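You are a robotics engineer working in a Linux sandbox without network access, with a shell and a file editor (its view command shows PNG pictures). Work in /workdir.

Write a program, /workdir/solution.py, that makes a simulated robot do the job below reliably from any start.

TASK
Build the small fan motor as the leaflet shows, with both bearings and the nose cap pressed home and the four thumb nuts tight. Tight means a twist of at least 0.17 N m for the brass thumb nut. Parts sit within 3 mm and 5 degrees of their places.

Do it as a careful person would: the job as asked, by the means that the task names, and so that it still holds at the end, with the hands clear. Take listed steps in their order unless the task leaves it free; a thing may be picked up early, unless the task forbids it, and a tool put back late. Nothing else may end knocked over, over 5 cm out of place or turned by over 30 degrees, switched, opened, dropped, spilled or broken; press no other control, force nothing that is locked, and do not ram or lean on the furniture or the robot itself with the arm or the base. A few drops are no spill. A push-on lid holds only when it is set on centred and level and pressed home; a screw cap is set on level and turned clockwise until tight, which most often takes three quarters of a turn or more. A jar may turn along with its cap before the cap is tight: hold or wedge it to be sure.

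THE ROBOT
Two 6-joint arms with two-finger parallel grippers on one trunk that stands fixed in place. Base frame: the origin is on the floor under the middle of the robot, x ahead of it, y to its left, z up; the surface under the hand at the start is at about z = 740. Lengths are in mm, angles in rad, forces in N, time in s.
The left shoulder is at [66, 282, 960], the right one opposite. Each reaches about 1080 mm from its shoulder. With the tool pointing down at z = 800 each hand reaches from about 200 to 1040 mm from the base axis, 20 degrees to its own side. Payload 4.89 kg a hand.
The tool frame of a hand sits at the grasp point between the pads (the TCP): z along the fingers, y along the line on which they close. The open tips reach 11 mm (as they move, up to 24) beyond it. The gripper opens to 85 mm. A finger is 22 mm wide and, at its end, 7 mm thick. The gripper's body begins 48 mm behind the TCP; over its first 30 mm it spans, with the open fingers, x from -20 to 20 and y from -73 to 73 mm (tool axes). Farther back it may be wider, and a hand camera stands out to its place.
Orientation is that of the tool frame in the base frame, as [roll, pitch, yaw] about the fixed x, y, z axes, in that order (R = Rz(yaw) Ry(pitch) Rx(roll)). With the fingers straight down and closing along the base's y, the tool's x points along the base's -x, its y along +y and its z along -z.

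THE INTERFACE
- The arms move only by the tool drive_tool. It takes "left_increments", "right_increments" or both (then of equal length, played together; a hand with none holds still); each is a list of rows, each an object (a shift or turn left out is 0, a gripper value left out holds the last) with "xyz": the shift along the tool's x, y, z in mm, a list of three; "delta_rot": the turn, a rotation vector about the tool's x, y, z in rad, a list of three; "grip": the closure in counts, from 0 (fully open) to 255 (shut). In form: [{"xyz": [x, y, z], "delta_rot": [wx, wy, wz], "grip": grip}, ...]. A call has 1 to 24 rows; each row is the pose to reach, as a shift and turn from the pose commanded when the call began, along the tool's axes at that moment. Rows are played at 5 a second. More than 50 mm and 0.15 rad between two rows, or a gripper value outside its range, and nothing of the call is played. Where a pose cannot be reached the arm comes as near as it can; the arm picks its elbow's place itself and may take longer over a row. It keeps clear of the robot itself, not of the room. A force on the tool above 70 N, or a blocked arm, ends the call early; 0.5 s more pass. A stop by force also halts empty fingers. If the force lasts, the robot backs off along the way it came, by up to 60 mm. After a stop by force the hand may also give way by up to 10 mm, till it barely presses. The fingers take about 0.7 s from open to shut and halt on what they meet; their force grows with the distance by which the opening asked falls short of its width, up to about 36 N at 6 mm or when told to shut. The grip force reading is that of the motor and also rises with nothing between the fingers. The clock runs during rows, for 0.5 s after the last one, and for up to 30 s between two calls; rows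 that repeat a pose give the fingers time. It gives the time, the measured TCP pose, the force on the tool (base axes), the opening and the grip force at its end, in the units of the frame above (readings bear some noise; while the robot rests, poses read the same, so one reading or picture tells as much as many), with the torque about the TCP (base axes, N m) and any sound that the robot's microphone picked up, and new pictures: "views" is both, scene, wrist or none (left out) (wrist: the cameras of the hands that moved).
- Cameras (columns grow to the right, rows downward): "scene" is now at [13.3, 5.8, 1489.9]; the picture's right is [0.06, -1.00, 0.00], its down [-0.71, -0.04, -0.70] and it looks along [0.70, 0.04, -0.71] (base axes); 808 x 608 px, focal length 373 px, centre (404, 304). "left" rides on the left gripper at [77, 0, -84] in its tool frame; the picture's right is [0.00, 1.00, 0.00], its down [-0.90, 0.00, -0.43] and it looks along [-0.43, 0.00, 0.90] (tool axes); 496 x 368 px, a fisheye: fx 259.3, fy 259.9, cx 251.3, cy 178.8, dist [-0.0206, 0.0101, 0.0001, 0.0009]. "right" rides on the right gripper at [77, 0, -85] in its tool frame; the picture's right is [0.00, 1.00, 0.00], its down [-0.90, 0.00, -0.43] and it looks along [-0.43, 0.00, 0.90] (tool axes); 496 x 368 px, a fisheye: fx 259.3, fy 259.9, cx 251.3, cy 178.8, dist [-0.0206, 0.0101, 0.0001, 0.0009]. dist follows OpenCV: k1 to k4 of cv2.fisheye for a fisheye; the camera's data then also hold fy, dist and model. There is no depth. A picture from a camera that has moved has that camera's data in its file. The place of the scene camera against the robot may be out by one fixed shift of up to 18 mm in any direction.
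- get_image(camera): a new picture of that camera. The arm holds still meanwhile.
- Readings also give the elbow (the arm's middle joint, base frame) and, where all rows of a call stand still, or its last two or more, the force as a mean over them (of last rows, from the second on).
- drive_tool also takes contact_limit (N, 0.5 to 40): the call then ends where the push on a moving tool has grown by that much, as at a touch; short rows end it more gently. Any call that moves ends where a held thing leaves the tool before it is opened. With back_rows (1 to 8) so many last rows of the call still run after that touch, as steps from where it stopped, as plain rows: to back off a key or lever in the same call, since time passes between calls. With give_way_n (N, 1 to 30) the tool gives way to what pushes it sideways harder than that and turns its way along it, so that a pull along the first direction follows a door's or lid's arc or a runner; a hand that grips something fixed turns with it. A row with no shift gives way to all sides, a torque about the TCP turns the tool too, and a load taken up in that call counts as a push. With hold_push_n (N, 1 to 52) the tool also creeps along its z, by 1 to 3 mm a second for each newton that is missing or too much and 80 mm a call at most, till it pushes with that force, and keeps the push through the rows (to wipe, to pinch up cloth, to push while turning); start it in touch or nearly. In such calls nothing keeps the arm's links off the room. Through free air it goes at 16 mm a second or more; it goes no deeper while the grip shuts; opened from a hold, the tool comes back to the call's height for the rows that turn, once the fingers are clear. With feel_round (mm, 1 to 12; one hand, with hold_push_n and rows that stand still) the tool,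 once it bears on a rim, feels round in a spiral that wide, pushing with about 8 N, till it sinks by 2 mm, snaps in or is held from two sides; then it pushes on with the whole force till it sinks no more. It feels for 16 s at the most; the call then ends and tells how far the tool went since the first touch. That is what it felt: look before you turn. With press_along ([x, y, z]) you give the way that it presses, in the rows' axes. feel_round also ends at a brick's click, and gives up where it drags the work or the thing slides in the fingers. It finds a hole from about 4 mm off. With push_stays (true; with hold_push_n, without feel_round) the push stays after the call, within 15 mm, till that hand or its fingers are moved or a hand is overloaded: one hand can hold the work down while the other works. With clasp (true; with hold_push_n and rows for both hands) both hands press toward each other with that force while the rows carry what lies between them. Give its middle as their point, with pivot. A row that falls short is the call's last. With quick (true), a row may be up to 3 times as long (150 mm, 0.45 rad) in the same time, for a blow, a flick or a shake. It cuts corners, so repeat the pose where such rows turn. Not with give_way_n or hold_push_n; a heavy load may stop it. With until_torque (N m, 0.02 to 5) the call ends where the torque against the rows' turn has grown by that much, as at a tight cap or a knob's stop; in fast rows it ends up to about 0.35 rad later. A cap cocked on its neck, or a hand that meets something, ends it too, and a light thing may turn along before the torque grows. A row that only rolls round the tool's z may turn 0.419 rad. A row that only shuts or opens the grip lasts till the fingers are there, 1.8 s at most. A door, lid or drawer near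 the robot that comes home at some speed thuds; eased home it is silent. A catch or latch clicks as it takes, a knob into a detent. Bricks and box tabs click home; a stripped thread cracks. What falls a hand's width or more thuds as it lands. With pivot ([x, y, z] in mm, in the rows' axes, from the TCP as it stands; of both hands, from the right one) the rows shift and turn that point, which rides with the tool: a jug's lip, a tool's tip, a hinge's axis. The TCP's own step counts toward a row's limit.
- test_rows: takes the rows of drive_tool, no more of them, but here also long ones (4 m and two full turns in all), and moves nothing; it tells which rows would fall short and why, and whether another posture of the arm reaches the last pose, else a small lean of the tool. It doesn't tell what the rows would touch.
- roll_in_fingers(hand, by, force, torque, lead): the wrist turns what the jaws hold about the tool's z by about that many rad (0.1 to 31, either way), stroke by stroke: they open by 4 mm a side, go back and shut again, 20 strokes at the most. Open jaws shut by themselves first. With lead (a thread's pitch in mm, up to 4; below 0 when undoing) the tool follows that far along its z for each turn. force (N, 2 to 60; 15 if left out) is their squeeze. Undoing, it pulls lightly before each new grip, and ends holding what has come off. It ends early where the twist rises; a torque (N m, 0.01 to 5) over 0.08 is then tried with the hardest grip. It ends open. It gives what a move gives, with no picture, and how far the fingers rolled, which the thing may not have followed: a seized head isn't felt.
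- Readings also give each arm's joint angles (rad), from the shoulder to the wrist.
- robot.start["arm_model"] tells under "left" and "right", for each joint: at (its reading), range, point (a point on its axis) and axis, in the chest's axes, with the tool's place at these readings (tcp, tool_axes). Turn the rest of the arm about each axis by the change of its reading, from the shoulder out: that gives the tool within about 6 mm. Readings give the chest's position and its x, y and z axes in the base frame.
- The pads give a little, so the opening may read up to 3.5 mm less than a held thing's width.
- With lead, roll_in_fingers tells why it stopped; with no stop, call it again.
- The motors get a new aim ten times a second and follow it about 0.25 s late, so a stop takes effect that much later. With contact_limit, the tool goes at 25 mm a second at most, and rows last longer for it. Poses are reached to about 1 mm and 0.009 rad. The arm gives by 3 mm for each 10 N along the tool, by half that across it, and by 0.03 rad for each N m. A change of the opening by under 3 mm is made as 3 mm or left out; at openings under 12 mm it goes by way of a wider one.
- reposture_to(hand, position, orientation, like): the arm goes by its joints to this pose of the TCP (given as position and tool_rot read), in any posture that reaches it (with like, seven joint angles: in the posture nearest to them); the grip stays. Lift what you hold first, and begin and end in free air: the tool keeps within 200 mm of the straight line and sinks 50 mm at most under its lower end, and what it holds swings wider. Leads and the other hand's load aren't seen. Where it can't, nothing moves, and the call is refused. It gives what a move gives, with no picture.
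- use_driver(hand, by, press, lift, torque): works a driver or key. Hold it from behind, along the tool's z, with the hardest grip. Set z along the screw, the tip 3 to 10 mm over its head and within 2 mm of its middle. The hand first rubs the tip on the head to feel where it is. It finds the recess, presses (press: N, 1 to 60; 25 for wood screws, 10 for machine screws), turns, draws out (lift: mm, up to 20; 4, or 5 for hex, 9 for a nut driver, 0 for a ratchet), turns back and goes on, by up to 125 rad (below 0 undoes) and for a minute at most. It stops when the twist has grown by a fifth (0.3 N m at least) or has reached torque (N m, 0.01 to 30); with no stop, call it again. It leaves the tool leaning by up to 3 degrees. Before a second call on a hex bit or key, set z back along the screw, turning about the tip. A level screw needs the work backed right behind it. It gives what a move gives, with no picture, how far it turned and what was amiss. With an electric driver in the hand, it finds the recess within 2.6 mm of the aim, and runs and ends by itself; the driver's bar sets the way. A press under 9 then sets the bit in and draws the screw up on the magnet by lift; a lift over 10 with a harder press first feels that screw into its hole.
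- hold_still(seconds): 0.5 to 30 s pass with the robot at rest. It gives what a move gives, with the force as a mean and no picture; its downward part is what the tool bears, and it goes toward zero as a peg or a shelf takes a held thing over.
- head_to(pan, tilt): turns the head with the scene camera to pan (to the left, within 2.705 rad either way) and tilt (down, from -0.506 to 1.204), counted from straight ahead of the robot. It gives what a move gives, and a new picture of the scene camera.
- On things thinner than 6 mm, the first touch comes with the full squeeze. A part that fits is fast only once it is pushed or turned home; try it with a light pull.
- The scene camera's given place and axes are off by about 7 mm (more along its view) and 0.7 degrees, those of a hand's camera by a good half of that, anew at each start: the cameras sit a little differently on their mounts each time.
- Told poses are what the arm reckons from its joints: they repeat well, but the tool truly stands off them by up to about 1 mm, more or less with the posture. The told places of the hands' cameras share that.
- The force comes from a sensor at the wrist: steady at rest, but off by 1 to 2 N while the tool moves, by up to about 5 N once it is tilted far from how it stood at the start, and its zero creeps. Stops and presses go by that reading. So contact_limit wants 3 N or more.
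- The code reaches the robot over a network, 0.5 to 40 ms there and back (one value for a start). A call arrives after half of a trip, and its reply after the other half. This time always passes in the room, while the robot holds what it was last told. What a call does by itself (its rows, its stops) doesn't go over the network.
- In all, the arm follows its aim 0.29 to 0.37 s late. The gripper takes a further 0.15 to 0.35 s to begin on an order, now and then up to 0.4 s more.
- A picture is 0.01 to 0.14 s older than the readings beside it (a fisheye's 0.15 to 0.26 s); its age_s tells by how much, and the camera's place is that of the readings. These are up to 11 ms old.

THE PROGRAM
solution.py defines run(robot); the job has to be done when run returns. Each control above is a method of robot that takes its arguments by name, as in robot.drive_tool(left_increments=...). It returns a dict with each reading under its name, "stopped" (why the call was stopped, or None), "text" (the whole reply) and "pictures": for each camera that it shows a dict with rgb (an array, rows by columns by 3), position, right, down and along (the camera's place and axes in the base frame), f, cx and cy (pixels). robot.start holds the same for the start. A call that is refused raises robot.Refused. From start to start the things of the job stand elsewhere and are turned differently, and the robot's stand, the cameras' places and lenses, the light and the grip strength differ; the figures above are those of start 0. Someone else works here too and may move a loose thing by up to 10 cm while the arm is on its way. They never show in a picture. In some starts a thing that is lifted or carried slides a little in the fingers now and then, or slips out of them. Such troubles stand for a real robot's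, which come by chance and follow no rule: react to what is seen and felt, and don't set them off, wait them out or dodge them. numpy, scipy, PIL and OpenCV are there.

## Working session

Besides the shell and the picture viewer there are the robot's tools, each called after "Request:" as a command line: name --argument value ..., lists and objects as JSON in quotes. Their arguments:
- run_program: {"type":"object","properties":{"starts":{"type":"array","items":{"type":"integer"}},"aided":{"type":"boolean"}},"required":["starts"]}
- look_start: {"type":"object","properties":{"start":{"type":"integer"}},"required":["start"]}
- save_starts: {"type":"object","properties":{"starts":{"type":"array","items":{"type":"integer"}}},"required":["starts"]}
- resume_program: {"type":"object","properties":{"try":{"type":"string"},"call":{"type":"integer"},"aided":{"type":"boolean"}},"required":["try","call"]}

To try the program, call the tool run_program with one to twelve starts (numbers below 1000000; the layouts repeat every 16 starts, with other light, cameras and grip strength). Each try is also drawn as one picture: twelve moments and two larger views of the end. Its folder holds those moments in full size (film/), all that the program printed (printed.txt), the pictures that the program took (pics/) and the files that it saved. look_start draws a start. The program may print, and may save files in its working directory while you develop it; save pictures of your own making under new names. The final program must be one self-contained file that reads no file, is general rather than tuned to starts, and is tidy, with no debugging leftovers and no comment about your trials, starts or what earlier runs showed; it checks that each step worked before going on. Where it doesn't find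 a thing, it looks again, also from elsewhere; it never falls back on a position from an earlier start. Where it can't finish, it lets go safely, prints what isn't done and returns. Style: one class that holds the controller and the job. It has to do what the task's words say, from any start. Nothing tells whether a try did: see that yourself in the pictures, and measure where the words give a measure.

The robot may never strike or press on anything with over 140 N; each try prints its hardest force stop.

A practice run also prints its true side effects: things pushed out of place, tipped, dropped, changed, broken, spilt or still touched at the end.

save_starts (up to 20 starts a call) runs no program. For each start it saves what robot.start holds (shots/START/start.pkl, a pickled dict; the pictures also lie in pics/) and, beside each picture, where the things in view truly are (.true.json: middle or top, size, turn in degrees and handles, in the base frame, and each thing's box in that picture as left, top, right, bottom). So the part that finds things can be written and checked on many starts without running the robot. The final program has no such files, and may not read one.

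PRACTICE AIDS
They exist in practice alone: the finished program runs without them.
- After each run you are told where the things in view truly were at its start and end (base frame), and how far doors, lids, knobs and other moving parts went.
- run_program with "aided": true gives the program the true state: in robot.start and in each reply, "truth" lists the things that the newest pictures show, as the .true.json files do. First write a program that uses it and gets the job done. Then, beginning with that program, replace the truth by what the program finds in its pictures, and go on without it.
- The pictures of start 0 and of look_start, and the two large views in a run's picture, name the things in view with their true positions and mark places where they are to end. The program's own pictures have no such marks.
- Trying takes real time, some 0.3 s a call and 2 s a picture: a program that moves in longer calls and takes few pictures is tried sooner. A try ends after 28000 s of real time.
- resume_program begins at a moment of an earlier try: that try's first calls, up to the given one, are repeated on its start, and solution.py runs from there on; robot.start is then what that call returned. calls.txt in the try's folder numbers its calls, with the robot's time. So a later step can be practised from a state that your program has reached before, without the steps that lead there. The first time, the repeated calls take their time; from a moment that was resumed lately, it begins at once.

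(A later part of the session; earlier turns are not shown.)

```bash
cd /workdir; cat src/g_job.py | head -520
```

```text
class Setback(Exception):
    """Something went wrong that a new attempt may mend."""


class DeadEnd(Exception):
    """The job cannot go on."""


class MotorBuilder:
    """Drives the two arms, keeps a model of the bench and builds the motor step by step."""

    def __init__(self, robot):
        self.robot, self.state = robot, dict(robot.start)
        self.model = robot.start["arm_model"]
        self.aim = {hand: self.pose(hand) for hand in HANDS}
        self.mount = {hand: np.zeros(6) for hand in HANDS}
        self.wood, self.base = {}, {}
        self.hand = self.hold = self.board = self.leaflet = None
        self.fixed, self.loose, self.built, self.misses, self.flaws = [], [], [], [], []
        self.survey_shifts = itertools.cycle(((0, 0, 0), (-30, 45, 0), (-15, -45, 0)))

    # Moving the arms

    def command(self, control, **arguments):
        try:
            self.state.update(getattr(self.robot, control)(**arguments))
        except self.robot.Refused as refusal:
            raise Setback(f"a move was refused: {refusal}") from None

    def pose(self, hand):
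        axes = Rotation.from_euler("xyz", self.state[hand + "_tool_rot"]).as_matrix()
        return np.array(self.state[hand + "_position"], float), axes

    def joints(self, hand, position, axes):
        """The arm's joint angles at a tool pose, or None if that is out of comfortable reach."""
        frame = np.array(self.state["chest axes"])
        joints = solve_joints(self.model[hand], frame @ (position - self.state["chest position"]), frame @ axes)
        if joints is None or joints[3] < 0.24 or abs(joints[5] - np.pi / 2) > 1.25:
            return None
        low, high = np.transpose(self.model[hand]["range"])
        return joints if ((joints > low + 0.12) & (joints < high - 0.12) | (low == high)).all() else None

    def eased(self, hand, position, axes):
        """The pose, or one within reach that points a little outward and, failing that, lies nearer."""
        outward = unit((position - [60, SIDE[hand] * 420, 0]) * [1, 1, 0])
        for k in range(60):
            pose = position - outward * 8 * max(k - 10, 0), turn(np.cross(outward, UP) * 0.04 * min(k, 10)) @ axes
            if self.joints(hand, *pose) is not None:
                return pose
        raise Setback("a pose is out of reach")

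    def route(self, hand, goals, pace=45.0):
        """Rows of poses from the present aim through the goals; the wrist never turns round the back."""
        start, axes = self.aim[hand]
        wrist = SIDE[hand] * self.state[hand + "_joint angles"][-1]
        rows, yaw = [], wrist + wrap(yaw_of(axes) - wrist)
        tilt = rotvec(turn(-UP * yaw) @ axes @ TOOL_DOWN)
        for end, axes in goals:
            end_yaw = yaw_of(axes)
            end_tilt = rotvec(turn(-UP * end_yaw) @ axes @ TOOL_DOWN)
            count = np.ceil(max(np.linalg.norm(end - start) / pace, (abs(end_yaw - yaw) + np.linalg.norm(end_tilt - tilt)) / 0.14) - 1e-3)
            for share in np.minimum(np.arange(1, count + 2) / count, 1) if count > 0 else ():
                rows.append((start + (end - start) * share,
                             turn(UP * (yaw + (end_yaw - yaw) * share)) @ turn(tilt + (end_tilt - tilt) * share) @ TOOL_DOWN))
            start, yaw, tilt = end, end_yaw, end_tilt
        return rows or [self.aim[hand]]

    def play(self, routes, opening=None, rest=1, views=None, **options):
        """Plays rows of poses for one hand or both, and tells whether a touch ended them."""
        count = max(map(len, routes.values())) + rest
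        routes = {hand: rows + rows[-1:] * (count - len(rows)) for hand, rows in routes.items()}
        grip = {} if opening is None else {"grip": int(round(255 - 3 * min(opening, 85)))}
        for chunk in np.array_split(np.arange(count), -(-count // 24)):
            call = dict(options, **({"views": views} if views and chunk[-1] == count - 1 else {}))
            for hand, rows in routes.items():
                origin, frame = self.aim[hand]
                call[hand + "_increments"] = [dict(grip, xyz=((rows[i][0] - origin) @ frame).tolist(),
                                                   delta_rot=rotvec(frame.T @ rows[i][1]).tolist()) for i in chunk]
            self.command("drive_tool", **call)
            self.aim.update({hand: rows[chunk[-1]] for hand, rows in routes.items()})
            stopped = self.state["stopped"]
            if stopped: self.say("STOP", stopped[:110], self.pose(hand)[0], self.state[hand + "_ft_force"], self.state[hand + "_opening"])  #DBG
            if stopped or self.lost():
                break
        for hand in routes:
            position, axes = self.pose(hand)
            if stopped or np.abs(position - self.aim[hand][0]).max() > 1.2 or np.abs(rotvec(axes @ self.aim[hand][1].T)).max() > 0.012:
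                if not stopped and not options and np.abs(position - self.aim[hand][0]).max() > 3: self.say("OFF AIM", position - self.aim[hand][0])  #DBG
                self.aim[hand] = position, axes
        if self.lost():
            name, self.hold = self.hold.name, None
            raise Setback(f"the {name} slipped out of the fingers")
        if stopped and not options:
            raise Setback(f"the arm was stopped: {stopped}")
        return bool(stopped)

    def lost(self):
        return bool(self.hold) and (self.state[self.hand + "_opening"] < self.hold.width - 5
                                    or "left the tool" in (self.state["stopped"] or ""))

    def move(self, *goals, pace=45.0, **options):
        return self.play({self.hand: self.route(self.hand, goals, pace)}, **options)

    def shift(self, by, **options):
        position, axes = self.aim[self.hand]
        return self.move((position + by, axes), **options)

    def rise(self, by, pace=15.0, **options):
        position, axes = self.aim[self.hand]
        self.move(self.eased(self.hand, position + UP * max(by, 0), axes), pace=pace, **options)

    def fly(self, position, axes, **options):
        """Takes the working hand to a pose: up, across over all things and well before the leaflet, then down."""
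        ends = [self.aim[self.hand], (position, axes)]
        front = self.base[self.hand].middle[0] + 80
        turns = [np.minimum(end, [front, np.inf, np.inf]) for end, _ in ends]
        line = np.vstack([np.linspace(*pair, 25) for pair in itertools.pairwise([ends[0][0], *turns, position])])
        points = self.obstacles(leaflet=False)
        width = 130 + 280 * max(np.hypot(*frame[:2, 2]) for _, frame in ends)
        top = points[cKDTree(line[:, :2]).query(points[:, :2])[0] < width, 2].max(initial=785)
        hang = max([32] + [-cloud([carried(self.hold, np.zeros(3), frame)])[:, 2].min() for _, frame in ends if self.hold])
        height = max(top + hang + 14, min(end[2] for end, _ in ends))
        stops = zip([ends[0][0], *turns, position], [ends[0][1]] * 2 + [axes] * 2)
        vias = [self.eased(self.hand, np.r_[point[:2], max(point[2], height)], frame) for point, frame in stops]
        self.move(*vias, (position, axes), **options)

    def park_pose(self, hand):
        return np.array([500, SIDE[hand] * 470, 990.0]), tool_axes(0)

    def use(self, hand):
        """Makes this the working hand, or neither; the one that worked before goes to the side."""
        if self.hand and self.hand != hand:
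            self.fly(*self.park_pose(self.hand), opening=85)
        self.hand = hand

    # The model of the bench

    def seat(self, hand, step, foot):
        """A step's part in its place on the base as this hand sees it, with its foot at that height."""
        base, shape = self.base[hand], KINDS[step.name].shape
        middle = base.middle + base.axes @ [*step.spot, 0]
        thing = place(shape, [*middle[:2], foot + shape.height / 2], base.axes)
        thing.name = step.name
        return thing

    def stack(self, hand):
        """The base's seat and studs and the parts that are built in."""
        base = self.base[hand]
        return [place(shape, base.middle + base.axes @ [*spot, BASE_TOP + shape.height / 2 - base.middle[2]])
                for shape, spot in [(SEAT, (0, 0))] + [(STUD, stud) for stud in STUDS]] + \
            [self.seat(hand, step, step.home) for step in self.built]

    def obstacles(self, but=None, leaflet=True):
        hand = self.hand or HANDS[0]
        loose = [thing for thing in self.loose if thing is not but and thing.merit > SURE]
        return cloud([self.base[hand], *self.stack(hand), *self.fixed, *loose] + [self.leaflet] * bool(leaflet and self.leaflet))

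    def room(self, hand, position, axes, opening, points):
        """The gap between hand or wrist and the points; below zero out of reach. The joint angles come with it."""
        joints = self.joints(hand, position, axes)
        if joints is None:
            return -1.0, None
        links = chain(self.model[hand], joints)[3] @ self.state["chest axes"] + self.state["chest position"]
        wrist = np.vstack([(links[3] + 2 * links[4]) / 3, links[4], links[5], position - 242 * axes[:, 2]])
        body = corners(hand_boxes(opening)[8:]).reshape(-1, 3) @ axes.T + position
        wrist_gap = min(np.linalg.norm(points - point, axis=1).min() for point in wrist)
        return min(hand_gap(points, position, axes, opening), wrist_gap - 65, wrist[:, 2].min() - BOARD_Z - 65,
                   body[:, 2].min() - BOARD_Z), joints

    # Looking

    def view(self, hand):
        view = make_view(self.state["pictures"][hand], self.mount[hand])
        mask_hand(view, *self.pose(hand), self.state[hand + "_opening"])
        view.wood = self.wood.get(hand)
        self.keep(view, hand)  #DBG
        return view

    def look_from(self, position, axes, **options):
        self.fly(position, axes, views="wrist", **options)
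        return self.view(self.hand)

    def look_at(self, point, yaws):
        """Views of a point from close by, one for each yaw that leaves room for the hand."""
        points, views = self.obstacles(), []
        for yaw in yaws:
            for height, lean in itertools.product((75, 105, 140, 180), (0, 0.25, 0.5)):
                axes = tool_axes(yaw, lean)
                position = point - height * axes[:, 2]
                if self.room(self.hand, position, axes, 85, points)[0] > 15:
                    views.append(self.look_from(position, axes, opening=85))
                    break
        return views

    def overhead(self, hand, x, y, lean=0.0, z=1015.0):
        """The tool's pose that has its camera high over a place."""
        axes = tool_axes(0, lean)
        return self.eased(hand, np.array([x, y, z]) - axes @ CAMERA_IN_TOOL, axes)

    def views_over(self, hand, near):
        """Two high views of a place, from its left and its right."""
        views = []
        for side in (80, -80):
            pose = self.overhead(hand, near[0] - 85, near[1] + SIDE[hand] * side, z=1060 + 60 * bool(self.hold))
            self.play({hand: self.route(hand, [pose])}, views="wrist")
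            views.append(self.view(hand))
        return views

    def calibrate(self, hand, places):
        """Finds the base, and from views all round it the error in this hand's camera mount."""
        for near in places:
            views = self.views_over(hand, near)
            base = guess_base(views, near)
            if base is None:
                continue
            for yaw in (-2.2, -1.1, 0.0, 1.1, 2.2):
                axes = tool_axes(yaw)
                pose = self.eased(hand, np.r_[base.middle[:2], 925] - 30 * axes[:, 0], axes)
                self.play({hand: self.route(hand, [pose])}, views="wrist")
                views.append(self.view(hand))
            fit(base, views, np.diag([10, 10, 0, 0, 0, 0.1]), (16, 12, 8, 4), 2)
            base.shape = BARE_BASE
            share = fit(base, views, np.diag([3, 3, 0, 0, 0, 0.03]), (3, 2, 2), 2)
            self.say("calibrate", hand, base.middle, rotvec(base.axes)[2] * 1000, views[0].mount, share)  #DBG
            if share > 0.65:
                base.shape = BASE
                self.hand, self.base[hand], self.mount[hand] = hand, base, views[0].mount
                return self.use(None)
        raise Setback("the green base was not found")

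    def survey(self):
        """Looks over the whole bench with both hands and lists the loose parts."""
        self.use(None)
        x, y, _ = self.base["left"].middle + next(self.survey_shifts)
        seen = {hand: [] for hand in HANDS}
        for row, (ahead, lean) in enumerate(((-170, -0.15), (-70, -0.15), (-10, 0.1), (45, 0.2))):
            for across in (420, 260, 100)[::(-1) ** row]:
                self.play({hand: self.route(hand, [self.overhead(hand, x + ahead, y + across - shift, lean)])
                           for hand, shift in zip(HANDS, (0, 520))}, opening=85, views="wrist")
                for hand in HANDS:
                    seen[hand].append(self.view(hand))
        self.play({hand: self.route(hand, [self.park_pose(hand)]) for hand in HANDS})
        views = seen["left"] + seen["right"]
        self.board = self.board or place(BOARD, [x - 10, y, (TABLE_Z + BOARD_Z) / 2], self.base["left"].axes)
        fit(self.board, views, np.diag([20, 20, 0, 0, 0, 0.05]), (12, 6, 3, 2))
        self.fixed = [place(shape, to_base(self.board, np.array([*spot, BOARD.height + shape.height / 2])), self.board.axes)
                      for shape, *spot in FIXTURES]
        for hand in HANDS:
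            wood = gather(seen[hand], [tones(view.rgb) for view in seen[hand]], grid(self.board.middle, (140, 370), 10.0, BOARD_Z), 0.7)
            self.wood[hand] = np.nanmedian(wood.reshape(-1, 3), axis=0)
            for view in seen[hand]:
                view.wood = self.wood[hand]
        self.leaflet = find_leaflet(views, self.board) or self.leaflet
        self.add_parts(views, self.board.middle + [25, 0, 0], (230, 530))

    def add_parts(self, views, centre, half):
        """Brings the list of loose parts up to date for a rectangle that the views show."""
        def stays(thing):
            near = nearest_views(views, thing.middle, 4)
            if len(near) < 3 or (np.abs(thing.middle - centre)[:2] > half).any():
                return True
            return thing.merit > SURE and merit_of(thing, near, NUDGES).max() > 0.3

        self.loose = list(filter(stays, self.loose))
        points = grid(centre, half, 2.0)
        points[..., 2] = ground(self.board, points)
        allowed = ~covers(self.base["left"], points, 4) & (to_own(self.board, points)[..., 0] > -200)
        if self.leaflet:
            own = to_own(self.leaflet, points)
            allowed &= (own[..., 2] > 4) | (abs(own[..., 1]) > LEAFLET.slab[1] + 5)
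        found = detect(views, self.board, points, allowed, self.loose)
        for thing in found: self.tell("found", thing)  #DBG
        self.loose += found

    def search(self, near):
        """Looks anew at the surroundings of a place, where a part may have been moved or has fallen."""
        x, y = min(near[0], self.base[self.hand].middle[0] + 85), near[1]
        spots = ((-120, 70, -0.1), (-120, -70, -0.1), (-40, -70, 0.15), (-40, 70, 0.15))
        views = [self.look_from(*self.overhead(self.hand, x + a, y + b, lean), opening=85) for a, b, lean in spots]
        self.add_parts(views, near, (140, 140))

    def forget(self, thing):
        self.loose = [other for other in self.loose if other is not thing]

    def lacking(self, merit=SURE):
        """The kinds of which fewer are known to lie about than are still needed."""
        known = Counter(thing.name for thing in self.loose if thing.merit > merit)
        return Counter(step.name for step in STEPS[len(self.built):]) - known

    def follow_base(self, view):
        """Measures the base again, for it lies loose; it is looked for if it isn't where it was."""
        hand, old = self.hand, self.base[self.hand]
        for thing in self.stack(hand)[5:] + ([carried(self.hold, *self.pose(hand))] if self.hold else []):
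            hide(view, cloud([thing])[::7])
        base = place(BASE, old.middle, old.axes)
        share = fit(base, [view], np.diag([1.5, 1.5, 0, 0, 0, 0.01]), (5, 3, 2, 2))
        self.say("base", base.middle - old.middle, rotvec(base.axes @ old.axes.T)[2] * 1000, share)  #DBG
        if share < 0.4:
            self.rise(40)
            views = self.views_over(hand, old.middle)
            base = guess_base(views, old.middle)
            if base is None or fit(base, views, np.diag([10, 10, 0, 0, 0, 0.1]), (12, 8, 4, 2, 2)) < 0.3:
                raise Setback("the base is not to be seen")
            self.say("BASE REFOUND", base.middle - old.middle)  #DBG
        shift, spin = base.middle - old.middle, rotvec(base.axes @ old.axes.T)
        moved = np.linalg.norm(shift) + 44 * abs(spin[2]) > 1.5
        for thing in self.base.values() if moved else [old]:
            weight = 1.0 if moved else 0.65
            thing.middle, thing.axes = thing.middle + weight * shift, turn(weight * spin) @ thing.axes
        return share >= 0.4

    # Taking a part up and setting it down

    def plan_grip(self, thing, hands, fitters):
        """The best way to take a part: straight from above by a hand that can build it in, or else so as to set it down anew."""
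        points, options = self.obstacles(but=thing), []
        for axes, hand in itertools.product(grip_axes(thing), hands):
            hold = hold_on(thing, thing.middle, axes)
            lean, upright, tipping = resting_lean(hold)
            direct = stands(thing) and axes[2, 2] < -0.999 and hand in fitters
            if tipping < 1:
                cost = 100 * (not direct) + 100 * (not upright) + 1.5 * abs(yaw_of(axes)) \
                    + 6 * abs(lean_of(axes)) + 6 * abs(lean) + 40 * tipping + 30 * abs(axes[2, 1]) - 0.02 * SIDE[hand] * thing.middle[1]
                options.append(SimpleNamespace(hand=hand, axes=axes, direct=direct, cost=cost, width=hold.width))
        best = None
        for grip in sorted(options, key=lambda grip: grip.cost):
            if best and grip.cost > best.cost:
                break
            if self.joints(grip.hand, thing.middle + UP * (thing.shape.height / 2 + 20) - 24 * grip.axes[:, 2], grip.axes) is None:
                continue
            for slack in (18, 9):
                opening = min(grip.width + slack, 85)
                position, worth = grip_place(thing, grip.axes, opening, self.board)
                gap, joints = self.room(grip.hand, position, grip.axes, opening, points)
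                hover = position + UP * max(thing.middle[2] + low_point(thing) - position[2] + 42, 30)
                gap = min(gap, self.room(grip.hand, hover, grip.axes, opening, points)[0])
                if worth > 2.5 and gap > 1.5:
                    cost = grip.cost + 4 * max(9 - gap, 0) + 20 * max(0.6 - joints[3], 0) + 3 * max(7 - worth, 0) + 18 - slack
                    if best is None or cost < best.cost:
                        best = SimpleNamespace(**dict(vars(grip), cost=cost, opening=opening, position=position, hover=hover))
                        best.info = (gap, worth, joints[3])  #DBG
                    if gap > 7:
                        break
        return best

    def choose(self, name):
        """The loose part of this kind that is surest to be there; the bench is surveyed anew if none is."""
        def trust(thing):
            return thing.merit * 0.7 ** sum(np.linalg.norm((thing.middle - miss)[:2]) < 12 for miss in self.misses)

        for surveys in range(3):
            if surveys:
                self.survey()
            things = [thing for thing in self.loose if thing.name == name]
            if things and (surveys or max(map(trust, things)) > 0.3):
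                return max(things, key=trust)
        raise DeadEnd(f"no {name} was found")

    def examine(self, thing, views):
        """Replaces a listed part by what close views show in its place; if that is nothing, it is looked for."""
        names = [thing.name] if KINDS[thing.name].blob else [name for name, part in KINDS.items() if not part.blob]
        self.forget(thing)
        seen = identify(names, thing.middle, 10, views, self.board) if views else None
        if seen: self.tell("examine", seen, seen.middle - thing.middle, [round(merit_of(seen, [v])[0], 2) for v in views])  #DBG
        if seen is None or seen.merit < 0.25 or merit_of(seen, views[-1:])[0] < 0.3 * seen.merit:
            self.misses.append(thing.middle)
            self.search(thing.middle)
            raise Setback(f"the {thing.name} is not where it was")
        self.loose.append(seen)
        if seen.name != thing.name:
            raise Setback(f"what looked like a {thing.name} is a {seen.name}")
        return seen

    def take(self, name, fitters):
        """Picks up a part of this kind; tells whether it is held ready to be built in."""
        def plan(hands):
            grip = self.plan_grip(thing, hands, fitters)
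            if grip is None:
                self.misses.append(thing.middle)
                raise Setback(f"there is no way to grip the {name}")
            self.say("plan", grip.hand, grip.direct, grip.position, yaw_of(grip.axes), lean_of(grip.axes), grip.opening, grip.info, grip.cost)  #DBG
            return grip

        thing = self.choose(name)
        grip = self.plan_grip(thing, HANDS, fitters)
        self.use(grip.hand if grip else HANDS[int(thing.middle[1] < self.board.middle[1])])
        yaw = np.clip(yaw_of(grip.axes), -1.2, 1.2) if grip else 0.0
        target = thing.middle + UP * max(low_point(thing) - 40, 0)
        views = self.look_at(target, (yaw - 1.0, yaw + 1.0))
        views += self.look_at(target, (yaw, yaw - 0.5, yaw + 0.5)[:2 - len(views) + (not stands(thing))])
        thing = self.examine(thing, views)
        grip = plan(HANDS)
        if grip.hand != self.hand:
            self.use(grip.hand)
            views = self.look_at(target, (yaw - 0.8, yaw + 0.8))
        views.append(self.look_from(grip.hover, grip.axes, opening=grip.opening))
        thing = self.examine(thing, views)
        final = plan([self.hand])
        if np.linalg.norm(rotvec(final.axes @ grip.axes.T)) > 0.3 or final.opening != grip.opening:
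            self.fly(final.hover, final.axes, opening=final.opening)
        else:
            self.move((final.hover, final.axes), pace=10)
        self.close_on(thing, final)
        return final.direct

    def close_on(self, thing, grip):
        """Comes down round the part with care, shuts the fingers, checks its width and lifts it."""
        hand, width = self.hand, grip.width
        astray = (self.pose(hand)[0] - self.aim[hand][0]) * [1, 1, 0]
        self.move((grip.position - astray, grip.axes), pace=5, contact_limit=4)
        self.tell("at part", thing, self.pose(hand)[0] - grip.position)  #DBG
        short = self.pose(hand)[0][2] - grip.position[2]
        if short < 2:
            self.shift(UP * 0.7 * bool(self.state["stopped"]), opening=0, rest=3)
        if short >= 2 or not width - 4 < self.state[hand + "_opening"] < width + 1.5:
            self.say("MISS", short, self.state[hand + "_opening"])  #DBG
            self.shift(0, opening=grip.opening, rest=2)
            self.rise(grip.hover[2] - self.aim[hand][0][2])
            self.forget(thing)
            self.misses.append(thing.middle)
            self.search(thing.middle)
            raise Setback(f"the fingers missed the {thing.name}")
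        self.forget(thing)
        self.hold = hold_on(thing, *self.pose(hand))
        self.say("held", self.hold, self.state[hand + "_opening"], self.state[hand + "_finger_force"])  #DBG
        self.rise(25, pace=8)
        self.state.update(self.robot.get_image(camera=hand)); self.check_hold(self.view(hand), False)  #DBG

    def check_hold(self, view, note=True):
        """Takes note of how the part sits in the fingers; tells whether it has about kept its place."""
        position, axes = self.pose(self.hand)
        self.tell("carried", carried(self.hold, position, axes))  #DBG
        thing = seen_hold(self.hold, position, axes, view)
        hold = hold_on(thing, position, axes)
        slide, tip = np.linalg.norm(hold.middle - self.hold.middle), np.linalg.norm(rotvec(hold.axes @ self.hold.axes.T))
        self.say("hold" if slide < 2.5 and tip < 0.08 else "SLID", self.hold.name, hold.middle - self.hold.middle, tip, thing.merit)  #DBG
        if not note: return  #DBG
        if slide > 1.0 or tip > 0.035:
            self.hold = hold
        return slide < 2.5 and tip < 0.08

    def let_go(self):
        width, self.hold = self.hold.width, None
        self.shift(0, opening=width + 10, rest=2)

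    def free_place(self, fitters):
        """A free spot on the board in reach of one of these hands, and the tool's pose that has the held part on it."""
        hand, hold, points = self.hand, self.hold, self.obstacles()
        lean, upright, _ = resting_lean(hold)
        spots = to_base(self.board, grid((0, 0), (135, 360), 15.0, BOARD.height).reshape(-1, 3))
        inset = (BOARD.slab[:2] - np.abs(to_own(self.board, spots)[:, :2])).min(axis=1)
        shape = KINDS[hold.name].shape.bulk
        free = np.minimum(cKDTree(points[:, :2]).query(spots[:, :2])[0], inset + 15)
        free -= max(shape.reach, shape.height / 2 * (not upright))
        cost = 2 * np.maximum(45 - free, 0) + 0.1 * np.linalg.norm(spots - self.aim[hand][0], axis=1) + 0.15 * spots[:, 0]
        opening = min(hold.width + 10, 85)
        for spot in spots[np.argsort(cost)][free[np.argsort(cost)] > 14]:
            arms = (self.joints(other, spot + UP * (shape.height + 60), tool_axes(0)) for other in fitters)
            if not any(joints is not None and joints[3] > 0.5 for joints in arms):
                continue
            for yaw in (0, 0.5, -0.5, 1, -1, 1.5, -1.5)[:7 if upright else 5]:
                axes = tool_axes(yaw, lean)
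                thing = carried(hold, np.zeros(3), axes)
                position = spot + UP * low_point(thing) - thing.middle
                if min(self.room(hand, position + UP * up, axes, opening, points)[0] for up in (0, 30)) > 10:
                    self.say("put down", spot, yaw, lean, upright)  #DBG
                    return spot, position, axes
        raise DeadEnd("there is no free place on the board")

    def put_down(self, fitters):
        """Sets the held part on the board, upright if it can be."""
        for _ in range(3):
            spot, position, axes = self.free_place(fitters)
            if self.check_hold(self.look_from(position + UP * 25, axes)):
                break
        self.move((position - UP * 12, axes), pace=2.5, contact_limit=3)
        thing = carried(self.hold, *self.pose(self.hand))
        self.tell("down", thing, self.pose(self.hand)[0] - position)  #DBG
        if resting_lean(self.hold)[1]:
            thing.axes = turn(UP * (yaw_of(axes) + self.hold.twist))
        thing.middle[2], thing.merit = spot[2] + low_point(thing), 1.0
        self.let_go()
        self.loose.append(thing)
        self.rise(45)

    # Building a part in

    def tool_pose(self, hand, step, hold, yaw, foot):
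        """The tool's pose that has the held part upright at its place, with its foot at that height."""
        axes = self.base[hand].axes @ tool_axes(yaw, hold.lean)
        return self.seat(hand, step, foot).middle - axes @ hold.middle, axes

    def lowest(self, step, hold):
        """How far down the part can be led before its guide would meet the palm."""
        return max(step.rest, step.guide - 49.5 - hold.middle[2] - KINDS[step.name].shape.height / 2)

    def way_in(self, hand, step, hold):
        """The yaw at which this hand has most room to build the part in, or None."""
        part, foot = KINDS[step.name], self.lowest(step, hold)
        points, middle = self.obstacles(), self.seat(hand, step, foot).middle
        points = points[(np.linalg.norm((points - middle)[:, :2], axis=1) > 9) & (points[:, 2] > foot + part.tip + 1)]
        options = []
        for yaw in wrap(np.arange(part.turns or 24) * 2 * np.pi / (part.turns or 24) - hold.twist):
            gap, _ = self.room(hand, *self.tool_pose(hand, step, hold, yaw, foot + 8), min(part.width + 10, 85), points)
            joints = self.joints(hand, *self.tool_pose(hand, step, hold, yaw, step.mouth + 6))
            if abs(yaw) < 2.4 and gap > 3 and joints is not None:
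                options.append((min(gap, 12) - 1.5 * abs(yaw), yaw))
        return max(options)[1] if options else None

    def fitters(self, step):
        """The hands that can build this step's part in."""
        part = KINDS[step.name]
        hold = SimpleNamespace(name=step.name, lean=0.0, twist=0.0,
                               middle=UP * (tip_depth(part.width) + part.tip - part.shape.height / 2))
        hands = [hand for hand in HANDS if self.way_in(hand, step, hold) is not None]
        elbow = {hand: self.joints(hand, *self.tool_pose(hand, step, hold, self.way_in(hand, step, hold), step.mouth + 6))[3] for hand in hands}
        return [hand for hand in hands if elbow[hand] > min(0.45, max(elbow.values()) - 0.01)]
```

```bash
cd /workdir; sed -n 520,720p src/g_job.py
```

```text
    def foot(self):
        """Where the held part's foot is."""
        return to_base(carried(self.hold, *self.pose(self.hand)), np.zeros(3))

    def stack_top(self):
        return cloud(self.stack(self.hand))[:, 2].max()

    def line_up(self, step):
        """Brings the held part over its place, measuring it and the base until both have kept still."""
        hand = self.hand
        for _ in range(4):
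            yaw = self.way_in(hand, step, self.hold)
            if yaw is None:
                raise Setback(f"the {step.name} cannot be brought in as it is held")
            view = self.look_from(*self.eased(hand, *self.tool_pose(hand, step, self.hold, yaw, self.stack_top() + 12)))
            steady = self.check_hold(view)
            if not steady and step.name != "rotor":
                raise Setback(f"the {step.name} has slid in the fingers")
            if self.follow_base(view) and steady:
                break
        self.move(self.eased(hand, *self.tool_pose(hand, step, self.hold, yaw, self.stack_top() + 8)), pace=8, rest=0)
        self.move(self.tool_pose(hand, step, self.hold, yaw, step.mouth + 5), pace=5, contact_limit=5)
        aside = (self.seat(hand, step, 0).middle - self.foot()) * [1, 1, 0]
        self.tell("mouth", carried(self.hold, *self.pose(hand)), aside, yaw)  #DBG
        self.shift(aside * (self.foot()[2] < step.mouth + 8), rest=0)

    def lower(self, step):
        """Leads the held part down, giving way and feeling round where it catches; tells whether it went in."""
        lowest, felt, last = self.lowest(step, self.hold), False, np.inf
        for _ in range(8):
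            self.shift(UP * (lowest - 4 * (lowest == step.rest) - self.foot()[2]), pace=3, contact_limit=5)
            foot = self.foot()[2]
            self.say("lowered", foot, lowest, self.state[self.hand + "_ft_force"])  #DBG
            if foot < lowest + 2.2:
                return True
            if foot < last - 1.5:
                self.shift(np.clip(0.15 * np.array(self.state[self.hand + "_ft_force"]), -0.8, 0.8) * [1, 1, 0] + UP * 1.5)
            elif felt:
                break
            else:
                self.shift(0, rest=4, hold_push_n=10, feel_round=4, press_along=(-self.aim[self.hand][1][2]).tolist())
                self.say("FELT", self.foot(), re.findall("first touch: [^\n]*", self.state["text"]))  #DBG
                felt = True
            last = foot
        return self.foot()[2] < step.mouth - 14

    def insert(self, step):
        for _ in range(2):
            self.line_up(step)
            if self.lower(step):
                return self.let_go()
            self.say("NOT IN")  #DBG
            self.rise(self.stack_top() + 12 - self.foot()[2], pace=6)
        raise Setback(f"the {step.name} does not go in")

    def centred(self, step, tips, opening):
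        """The tool's pose over the middle of a step's place, with the fingertips at that height."""
        middle = self.seat(self.hand, step, 0).middle
        return np.r_[middle[:2], tips + tip_depth(opening)], tool_axes(yaw_of(self.aim[self.hand][1]))

    def press(self, step):
        """Presses a push fit with the fingertips; tells whether it is home."""
        top = step.home + KINDS[step.name].shape.height
        self.shift(UP * (top + 12 + tip_depth(step.press) - self.aim[self.hand][0][2]), pace=8, rest=0)
        self.move(self.centred(step, top + 12, step.press), pace=8)
        self.shift(0, opening=step.press, rest=3)
        for most in (38, 50):
            if not self.move(self.centred(step, top - 4, step.press), pace=3, contact_limit=5):
                return False
            for force in (20, most):
                self.shift(0, rest=7, hold_push_n=force)
                self.say("press", force, self.pose(self.hand)[0][2] - tip_depth(step.press) - top, self.state[self.hand + "_ft_force"])  #DBG
            proud = self.pose(self.hand)[0][2] - tip_depth(step.press) - top
            self.shift(UP * 24, pace=6)
            if proud < 1.0:
                break
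        return abs(proud) < 2.5

    def tighten(self, step):
        """Runs a thumb nut down its stud; tells whether it came tight at the end of its thread."""
        hand, part, rolled = self.hand, KINDS[step.name], 0.0
        self.move(self.centred(step, step.rest + part.tip, part.width), pace=3)
        for _ in range(7):
            self.command("roll_in_fingers", hand=hand, by=30, force=15, torque=0.25, lead=1.0)
            self.aim[hand] = self.pose(hand)
            self.say("roll", self.state.get("fingers rolled"), self.state.get("strokes"), self.pose(hand)[0], self.state[hand + "_joint angles"][-1], self.state["stopped"])  #DBG
            rolled += self.state["fingers rolled"]
            if "torque" in (self.state["stopped"] or "") and rolled > 25:
                return True
        return False

    def confirm(self, step):
        """Tells whether the part shows in its place; if it turns up elsewhere, its step is open again."""
        def shows(view):
            thing = self.seat(self.hand, step, step.home)
            self.tell("confirm", thing, merit_of(thing, [view], NUDGES).max())  #DBG
            return merit_of(thing, [view], NUDGES).max() > step.sight

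        self.rise(self.stack_top() + 40 - self.aim[self.hand][0][2], views="wrist")
        if shows(self.view(self.hand)):
            return True
        self.say("LOOK AGAIN")  #DBG
        middle = self.seat(self.hand, step, step.home).middle
        views = self.look_at(middle, (-1.0, 1.0))
        if views:
            self.follow_base(views[-1])
        if any(map(shows, views)):
            return True
        self.search(middle)
        self.built.pop()
        if step.name not in self.lacking(0.45):
            raise Setback(f"the {step.name} has not stayed in its place")
        self.built.append(step)
        return False

    # The job

    def attempt(self, step):
        """Tries one step; tells whether it is done or the part has only been set down in a better way."""
        fitters = self.fitters(step)
        if not fitters:
            raise DeadEnd(f"neither hand reaches the place of the {step.name}")
        if not self.take(step.name, fitters):
            self.put_down(fitters)
            return False
        self.insert(step)
        self.built.append(step)
        fast = self.tighten(step) if step.name == "nut" else step.press is None or self.press(step)
        if not self.confirm(step):
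            self.flaws.append(f"a {step.name} is not seen in its place")
        if not fast:
            self.flaws.append(f"a {step.name} is not {'tight' if step.name == 'nut' else 'pressed home'}")
        return True

    def recover(self, step, setback):
        """Frees the working hand after a setback and looks for a part that has fallen."""
        if self.hold:
            self.put_down(self.fitters(step) or HANDS)
        elif "slipped" in str(setback):
            near = self.pose(self.hand)[0]
            self.shift(0, opening=KINDS[step.name].width + 10, rest=2)
            self.rise(30)
            self.search(near)

    def carry_out(self, step):
        """Attempts a step until it is done."""
        setback, done = None, len(self.built) + 1
        for _ in range(14):
            self.say("=== STEP", done - 1, step.name)  #DBG
            try:
                if setback:
                    last, setback = setback, None
                    self.recover(step, last)
                if self.attempt(step):
                    return
            except Setback as trouble:
                self.say("SETBACK", trouble)  #DBG
                setback = trouble
                if len(self.built) == done:
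                    self.flaws.append(f"a {step.name} is in but not checked, for {trouble}")
                    return self.rise(self.stack_top() + 40 - self.aim[self.hand][0][2])
        raise DeadEnd(setback or f"the {step.name} could not be set upright")

    def prepare(self):
        """Clears the view, finds the base, calibrates both hands' cameras on it and surveys the bench."""
        self.play({hand: self.route(hand, [self.park_pose(hand)]) for hand in HANDS}, opening=85, views="scene")
        places = green_places(self.state["pictures"]["scene"])[:2]
        places += [np.array([x, 0.0, BOARD_Z]) for x in (700, 580, 820)]
        for hand in HANDS:
            self.calibrate(hand, [base.middle for base in self.base.values()] + places)
        self.survey()
        if self.lacking():
            self.say("LACKING", self.lacking())  #DBG
            self.survey()

    def withdraw(self):
        """Sets down what is held and takes the working hand to the side."""
        try:
            if self.hold:
                self.put_down(HANDS)
            self.use(None)
        except (Setback, DeadEnd) as trouble:
            self.flaws.append(f"the hands are not clear, for {trouble}")

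    def work(self):
        try:
            self.prepare()
            for step in STEPS[len(self.built):]:
                self.carry_out(step)
        except (Setback, DeadEnd) as trouble:
            self.flaws.append(f"{trouble}; still to be built in: " + ", ".join(step.name for step in STEPS[len(self.built):]))
        self.withdraw()
        print("Not done: " + "; ".join(self.flaws) if self.flaws else "The motor is built.")


def run(robot):
    MotorBuilder(robot).work()
```

```bash
cd /workdir; cat src/d_parts.py src/f_grip.py
```

```text
def kind(colour, shape, width, tip, waist, two_ended=False, turns=0, blob=None):
    """The fingers take a part at this width, between the heights of its waist, with their ends at height tip.

    turns is its symmetry, if it isn't round. A large part is looked for as a blob of its colour: (height, size).
    """
    return SimpleNamespace(colour=colour, shape=shape, width=width, tip=tip, waist=waist, two_ended=two_ended,
                           turns=turns, blob=blob)


def sleeve(radius, height, *circles):
    marks = [(0, 0, r, z, side) for r in circles for z, side in ((0, -1), (height, 1))]
    return Shape([(0, 0), (radius, 0), (radius, height), (0, height)], marks=marks)


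def block(length, width, height, **look):
    return Shape([(0, 0), (0, height)], (length / 2, width / 2, 0, 0, height), **look)


def holes(x, y, radius, z):
    return [(a, b, radius, z, 1) for a, b in ((x, y), (-y, x), (-x, -y), (y, -x))]


NUT = Shape([(0, 0), (6, 0), (6, 11), (10.1, 11), (10.1, 23.4), (9.5, 24), (0, 24)],
            marks=[(0, 0, 3.3, 0, -1), (0, 0, 3.1, 24, 1)])
CAP = Shape([(0, 0), (11, 0), (11, 15), (9.8, 19), (7, 21.7), (3.5, 22.8), (0, 23)], marks=[(0, 0, 5.2, 0, -1)])
ROTOR = Shape([(0, 0), (5, 0), (5, 9), (6.8, 9), (6.8, 11), (18, 11), (18, 14), (20.3, 14), (20.3, 34), (18, 34),
               (18, 36.8), (6.8, 36.8), (6.8, 71), (4.9, 71), (4.9, 126.5), (0, 126.5)], spacing=3)
STATOR = Shape([(21.4, 10.5), (23, 10.5), (23, 5), (26, 0), (31, 0), (34.5, 5), (34.5, 32), (33, 35.5), (29, 37),
                (25, 35.5), (23, 32), (23, 26.5), (21.4, 26.5)], (39.7, 39.7, 5.9, 10.5, 26.5), holes(31, 31, 3.5, 26.5), 3.5)
PLATE = Shape([(8.2, 0), (18.8, 0), (18.8, 17.7), (15.7, 17.7), (15.7, 11), (8.2, 11)], (39.7, 39.7, 5.8, 0, 6),
              holes(31, 31, 3.5, 6) + holes(28, 0, 5.5, 6), 3.5)
FAN_SWEEP = Shape([(0, 0), (16, 0), (64, 2), (64, 16), (16, 14), (16, 22), (0, 22)])
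FAN_HUB = Shape([(0, 0), (1, 0), (1, 22), (0, 22)], marks=[(0, 0, 5.4, 22, 1), (0, 0, 15.8, 22, 1)], bulk=FAN_SWEEP)
KINDS = {
    "bearing": kind("orange", sleeve(14.8, 9, 5.5, 7.75, 12.37), 30, 4, (0, 9), True),
    "short spacer": kind("black", sleeve(6.4, 22, 3.5), 13, 12, (0, 22), True),
    "long spacer": kind("steel", sleeve(6.3, 28, 3.6), 13, 15, (0, 28), True),
    "collar": kind("brass", sleeve(8.7, 14, 5.6), 17.8, 4, (0, 14), True),
    "nut": kind("brass", NUT, 20.7, 14, (11, 23)),
    "cap": kind("black", CAP, 22, 5, (0, 15)),
    "fan": kind("blue", FAN_HUB, 32, 15, (15, 22), False, 5, (12, 26)),
    "stator": kind("copper", STATOR, 80, 11, (11, 26), True, 4, (33, 20)),
    "plate": kind("grey", PLATE, 80, 1, (0, 6), False, 4, (6, 20)),
    "rotor": kind("grey", ROTOR, 10, 95, (71, 126), blob=(36, 9)),
}
# Bounds of brightness, red over green and green over blue (logarithms), counted from the board's wood.
COLOURS = {
    "orange": ((-1.2, 0.12, -0.2), (0.5, 1.2, 1.2)),
    "copper": ((-1.5, 0.2, -0.1), (0.5, 1.2, 1.2)),
    "brass": ((-1.6, -0.25, 0.2), (0.7, 0.35, 3.0)),
    "black": ((-9.0, -0.4, -0.6), (-0.9, 0.08, 0.1)),
    "steel": ((-1.1, -0.25, -0.35), (0.5, 0.02, -0.04)),
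    "grey": ((-0.9, -0.3, -0.35), (1.0, -0.07, -0.16)),
    "blue": ((-1.5, -2.0, -2.0), (1.0, -0.2, -0.5)),
}
SURE = 0.35
GREEN = np.array([1.0, -1.0, 0.0])
BASE = Shape([(0, 0), (0, 10)], (59.6, 59.6, 0, 5.4, 10), spacing=4, crease=0, tint=GREEN)
BARE_BASE = Shape(BASE.profile, BASE.slab, [(0, 0, 19.2, 22.7, 1), (0, 0, 15.05, 22.7, 1)], 4, 0, GREEN)
BOARD = block(310, 780, 12, spacing=10, crease=1)
BLOCK_SPOT = (85, 160)
FIXTURES = [(block(41, 41, 8), *BLOCK_SPOT)] + [(sleeve(4, 9), x, y) for x in (-60, -120) for y in (-335, -270, 270, 335)]
LEAFLET = block(297, 420, 1, spacing=10, crease=0, bulk=Shape([(0, 0), (0, 1)], (148.5, 210, 0, -90, 1), spacing=12))
LEAFLET_SLOPE = 1.27
STUD, SEAT = sleeve(3, 90), sleeve(19.2, 12)
STUDS = ((-31, -31), (31, 31), (-31, 31), (31, -31))
BASE_TOP, STUD_TOP, SHAFT_TOP = 764.0, 854.0, 897.0


def step(name, home, mouth, sight, rest=None, spot=(0, 0), guide=0.0, press=None):
    """One part's way in, as heights of its foot: it enters at mouth, slides down to rest and ends at home.

    sight is the least merit with which it shows there, guide the top of the stud or shaft that rises into the hand,
    and press the opening to press it with.
    """
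    return SimpleNamespace(name=name, home=home, mouth=mouth, sight=sight, rest=rest or home, spot=spot, guide=guide,
                           press=press)


STEPS = [
    step("bearing", 769, 776, 0.45, 772, press=0),
    *[step("short spacer", 764, STUD_TOP, 0.22, spot=stud, guide=STUD_TOP) for stud in STUDS],
    step("stator", 775, 843.5, 0.38),
    step("rotor", 770, 788, 0.35),
    *[step("long spacer", 802, STUD_TOP, 0.22, spot=stud, guide=STUD_TOP) for stud in STUDS],
    step("plate", 830, STUD_TOP, 0.35, guide=SHAFT_TOP),
    step("bearing", 841, SHAFT_TOP, 0.38, 844, guide=SHAFT_TOP, press=14),
    *[step("nut", 836, STUD_TOP, 0.35, 842, spot=stud, guide=STUD_TOP) for stud in STUDS],
    step("collar", 850, SHAFT_TOP, 0.28, guide=SHAFT_TOP),
    step("fan", 864, SHAFT_TOP, 0.16, guide=SHAFT_TOP),
    step("cap", 887, SHAFT_TOP, 0.25, 888.5, press=0),
]


def endwise(thing, axes):
    return abs(thing.axes[:, 2] @ axes[:, 1]) > 0.8


def hold_on(thing, position, axes):
    """How a part sits between shut fingers: its pose in the tool frame and the width that they hold.

    lean is that of the tool that has the part upright (None if it is held by its ends), twist the part's yaw then.
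    """
    part = KINDS[thing.name]
    hold = SimpleNamespace(name=thing.name, middle=(thing.middle - position) @ axes * [1, 0, 1], axes=axes.T @ thing.axes,
                           width=part.shape.height, lean=None, twist=0.0)
    if not endwise(thing, axes):
        hold.width, hold.lean = part.width, lean_of(axes, thing.axes[:, 2])
        if part.two_ended:
            hold.lean = wrap(hold.lean - np.mean(LEAN_RANGE), np.pi) + np.mean(LEAN_RANGE)
        if thing.name == "fan":
            x, y, _ = tool_axes(0, hold.lean) @ hold.axes[:, 0]
            hold.twist = np.arctan2(y, x)
        hold.axes = tool_axes(0, hold.lean).T @ turn(UP * hold.twist)
    return hold


def carried(hold, position, axes):
    """The held part with the tool at this pose."""
    thing = place(KINDS[hold.name].shape, position + axes @ hold.middle, axes @ hold.axes)
    thing.name = hold.name
    return thing


def resting_lean(hold):
    """The tool's lean at which to set a part down, whether it then stands or else lies, and by how much it tips."""
    if hold.lean is None:
        return 0.0, False, 0.0
    profile = KINDS[hold.name].shape.bulk.profile
    steady = max(0.6 * np.arctan2(profile[profile[:, 1] == 0, 0].max(), profile[:, 1].max() / 2), 0.1)
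    for quarters, most in ((0, steady), (1, 0.2), (-1, 0.2)):
        wanted = hold.lean + quarters * np.pi / 2
        lean = np.clip(wanted, *LEAN_RANGE)
        if abs(lean - wanted) < most:
            return lean, quarters == 0, abs(lean - wanted)
    return 0.0, False, np.inf


def finger_ends(*openings):
    """Points on the last 16 mm of the fingers, in the tool frame."""
    return np.array([(x, side * (opening / 2 + y), tip_depth(opening) - z) for opening in openings for side in (-1, 1)
                     for x in np.linspace(-11, 11, 7) for y in (0, 7.5) for z in (0, 4, 8, 12, 16)])


def grip_axes(thing):
    """Tool axes that close the fingers square on the part."""
    axis = thing.axes[:, 2]
    leans = (0.0, 0.26, 0.52, -0.26, -0.52) + (() if stands(thing) else (-0.79, -1.05))
    frames, yaws = [np.eye(3)], np.arange(24) * np.pi / 12
    if thing.shape.slab:
        frames, yaws = [thing.axes @ (np.eye(3) if axis[2] > 0 else TOOL_DOWN)], yaws[::6]
    elif abs(axis[2]) < 0.999:
        frames, yaws = turn(np.outer((0, 0.2, -0.2, 0.4, -0.4), axis)), yaws[::12] + np.arctan2(axis[1], axis[0])
    options = [frame @ tool_axes(yaw, lean) for frame in frames for lean in leans for yaw in yaws]
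    if abs(axis[2]) < 0.45 and thing.shape.height < 30 and not thing.shape.slab:
        options += [tool_axes(yaw + np.pi / 2, lean) for lean in leans[:5] for yaw in yaws]
    return [axes for axes in options if abs(yaw_of(axes)) < 2.4 and LEAN_RANGE[0] - 0.03 < lean_of(axes) < LEAN_RANGE[1] + 0.05]


def grip_place(thing, axes, opening, board):
    """The tool's position that puts most of the part's waist between the pads, and that length.

    The fingers stay off the ground, both here and where the part is set down.
    """
    part = KINDS[thing.name]
    waist = to_base(thing, UP * np.arange(part.waist[0] + 0.25, part.waist[1], 0.5)[:, None])
    if endwise(thing, axes):
        waist = thing.middle + UP * np.arange(-5.25, 2, 0.5)[:, None]
    centre = waist.mean(axis=0)
    hold = hold_on(thing, centre, axes)
    depth = tip_depth(hold.width)
    x, z = np.meshgrid(np.arange(-12, 12.1, 1.5), np.arange(-8, 30, 0.5))
    shifts = np.column_stack([x.ravel(), 0 * x.ravel(), z.ravel() - depth])
    own = (waist - centre) @ axes - shifts[:, None]
    length = 0.5 * ((abs(own[..., 0]) < 10) & (own[..., 2] < depth - 1) & (own[..., 2] > depth - 36)).sum(axis=1)
    positions = centre + shifts @ axes.T
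    ends = positions[:, None] + finger_ends(hold.width, opening) @ axes.T
    floor = ground(board, ends, 2.0) + 0.9
    if stands(thing):
        tip = part.tip if axes[2, 2] < -0.999 else part.waist[0]
        floor = np.maximum(floor, thing.middle[2] - thing.shape.height / 2 + tip - 0.25)
    later = tool_axes(0, resting_lean(hold)[0])
    foot = carried(hold, np.zeros(3), later)
    drop = foot.middle[2] - low_point(foot) + 0.7 - shifts @ later[2] - (finger_ends(hold.width) @ later[2]).min()
    worth = length - 2 * np.maximum(drop, 0) - 0.04 * abs(shifts[:, 0]) - 0.01 * shifts[:, 2]
    worth[(ends[..., 2] < floor).any(axis=1) | (drop > 3)] = 0
    return positions[worth.argmax()], worth.max()


def hand_gap(points, position, axes, opening):
    """The distance from the hand to the nearest of the points, up to 20 mm."""
    boxes = hand_boxes(opening)
    own = (points - position) @ axes
    own = own[((own > boxes[:, 0].min(axis=0) - 20) & (own < boxes[:, 1].max(axis=0) + 20)).all(axis=1)]
    beyond = np.maximum(0, np.maximum(boxes[:, :1] - own, own - boxes[:, 1:]))
    return np.linalg.norm(beyond, axis=2).min(initial=20.0)


def seen_hold(hold, position, axes, view):
    """The held part where the view shows it, for it may have slid or tipped between the pads."""
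    moves = grid((0, 0), (10, 10), 1.0)[..., [0, 2, 1]].reshape(-1, 3)
    trials = []
    for tip in np.linspace(-0.6, 0.6, 13):
        thing = carried(hold, position, axes)
        thing.axes = turn(axes[:, 1] * tip) @ thing.axes
        merits = merit_of(thing, [view], moves @ axes.T) - np.abs(moves) @ [0.012, 0, 0.005] - 0.15 * abs(tip)
        thing.middle += axes @ moves[merits.argmax()]
        thing.merit = merits.max()
        trials.append(thing)
    near, far = carried(hold, position, axes), max(trials, key=lambda thing: thing.merit)
    for thing, reaches in ((near, (4, 3, 2)), (far, (2, 2))):
        fit(thing, [view], block_diag(axes[:, ::2], axes[:, 1:2] * 0.03), reaches)
        thing.merit = merit_of(thing, [view])[0]
    return far if far.merit > near.merit + 0.08 else near
```

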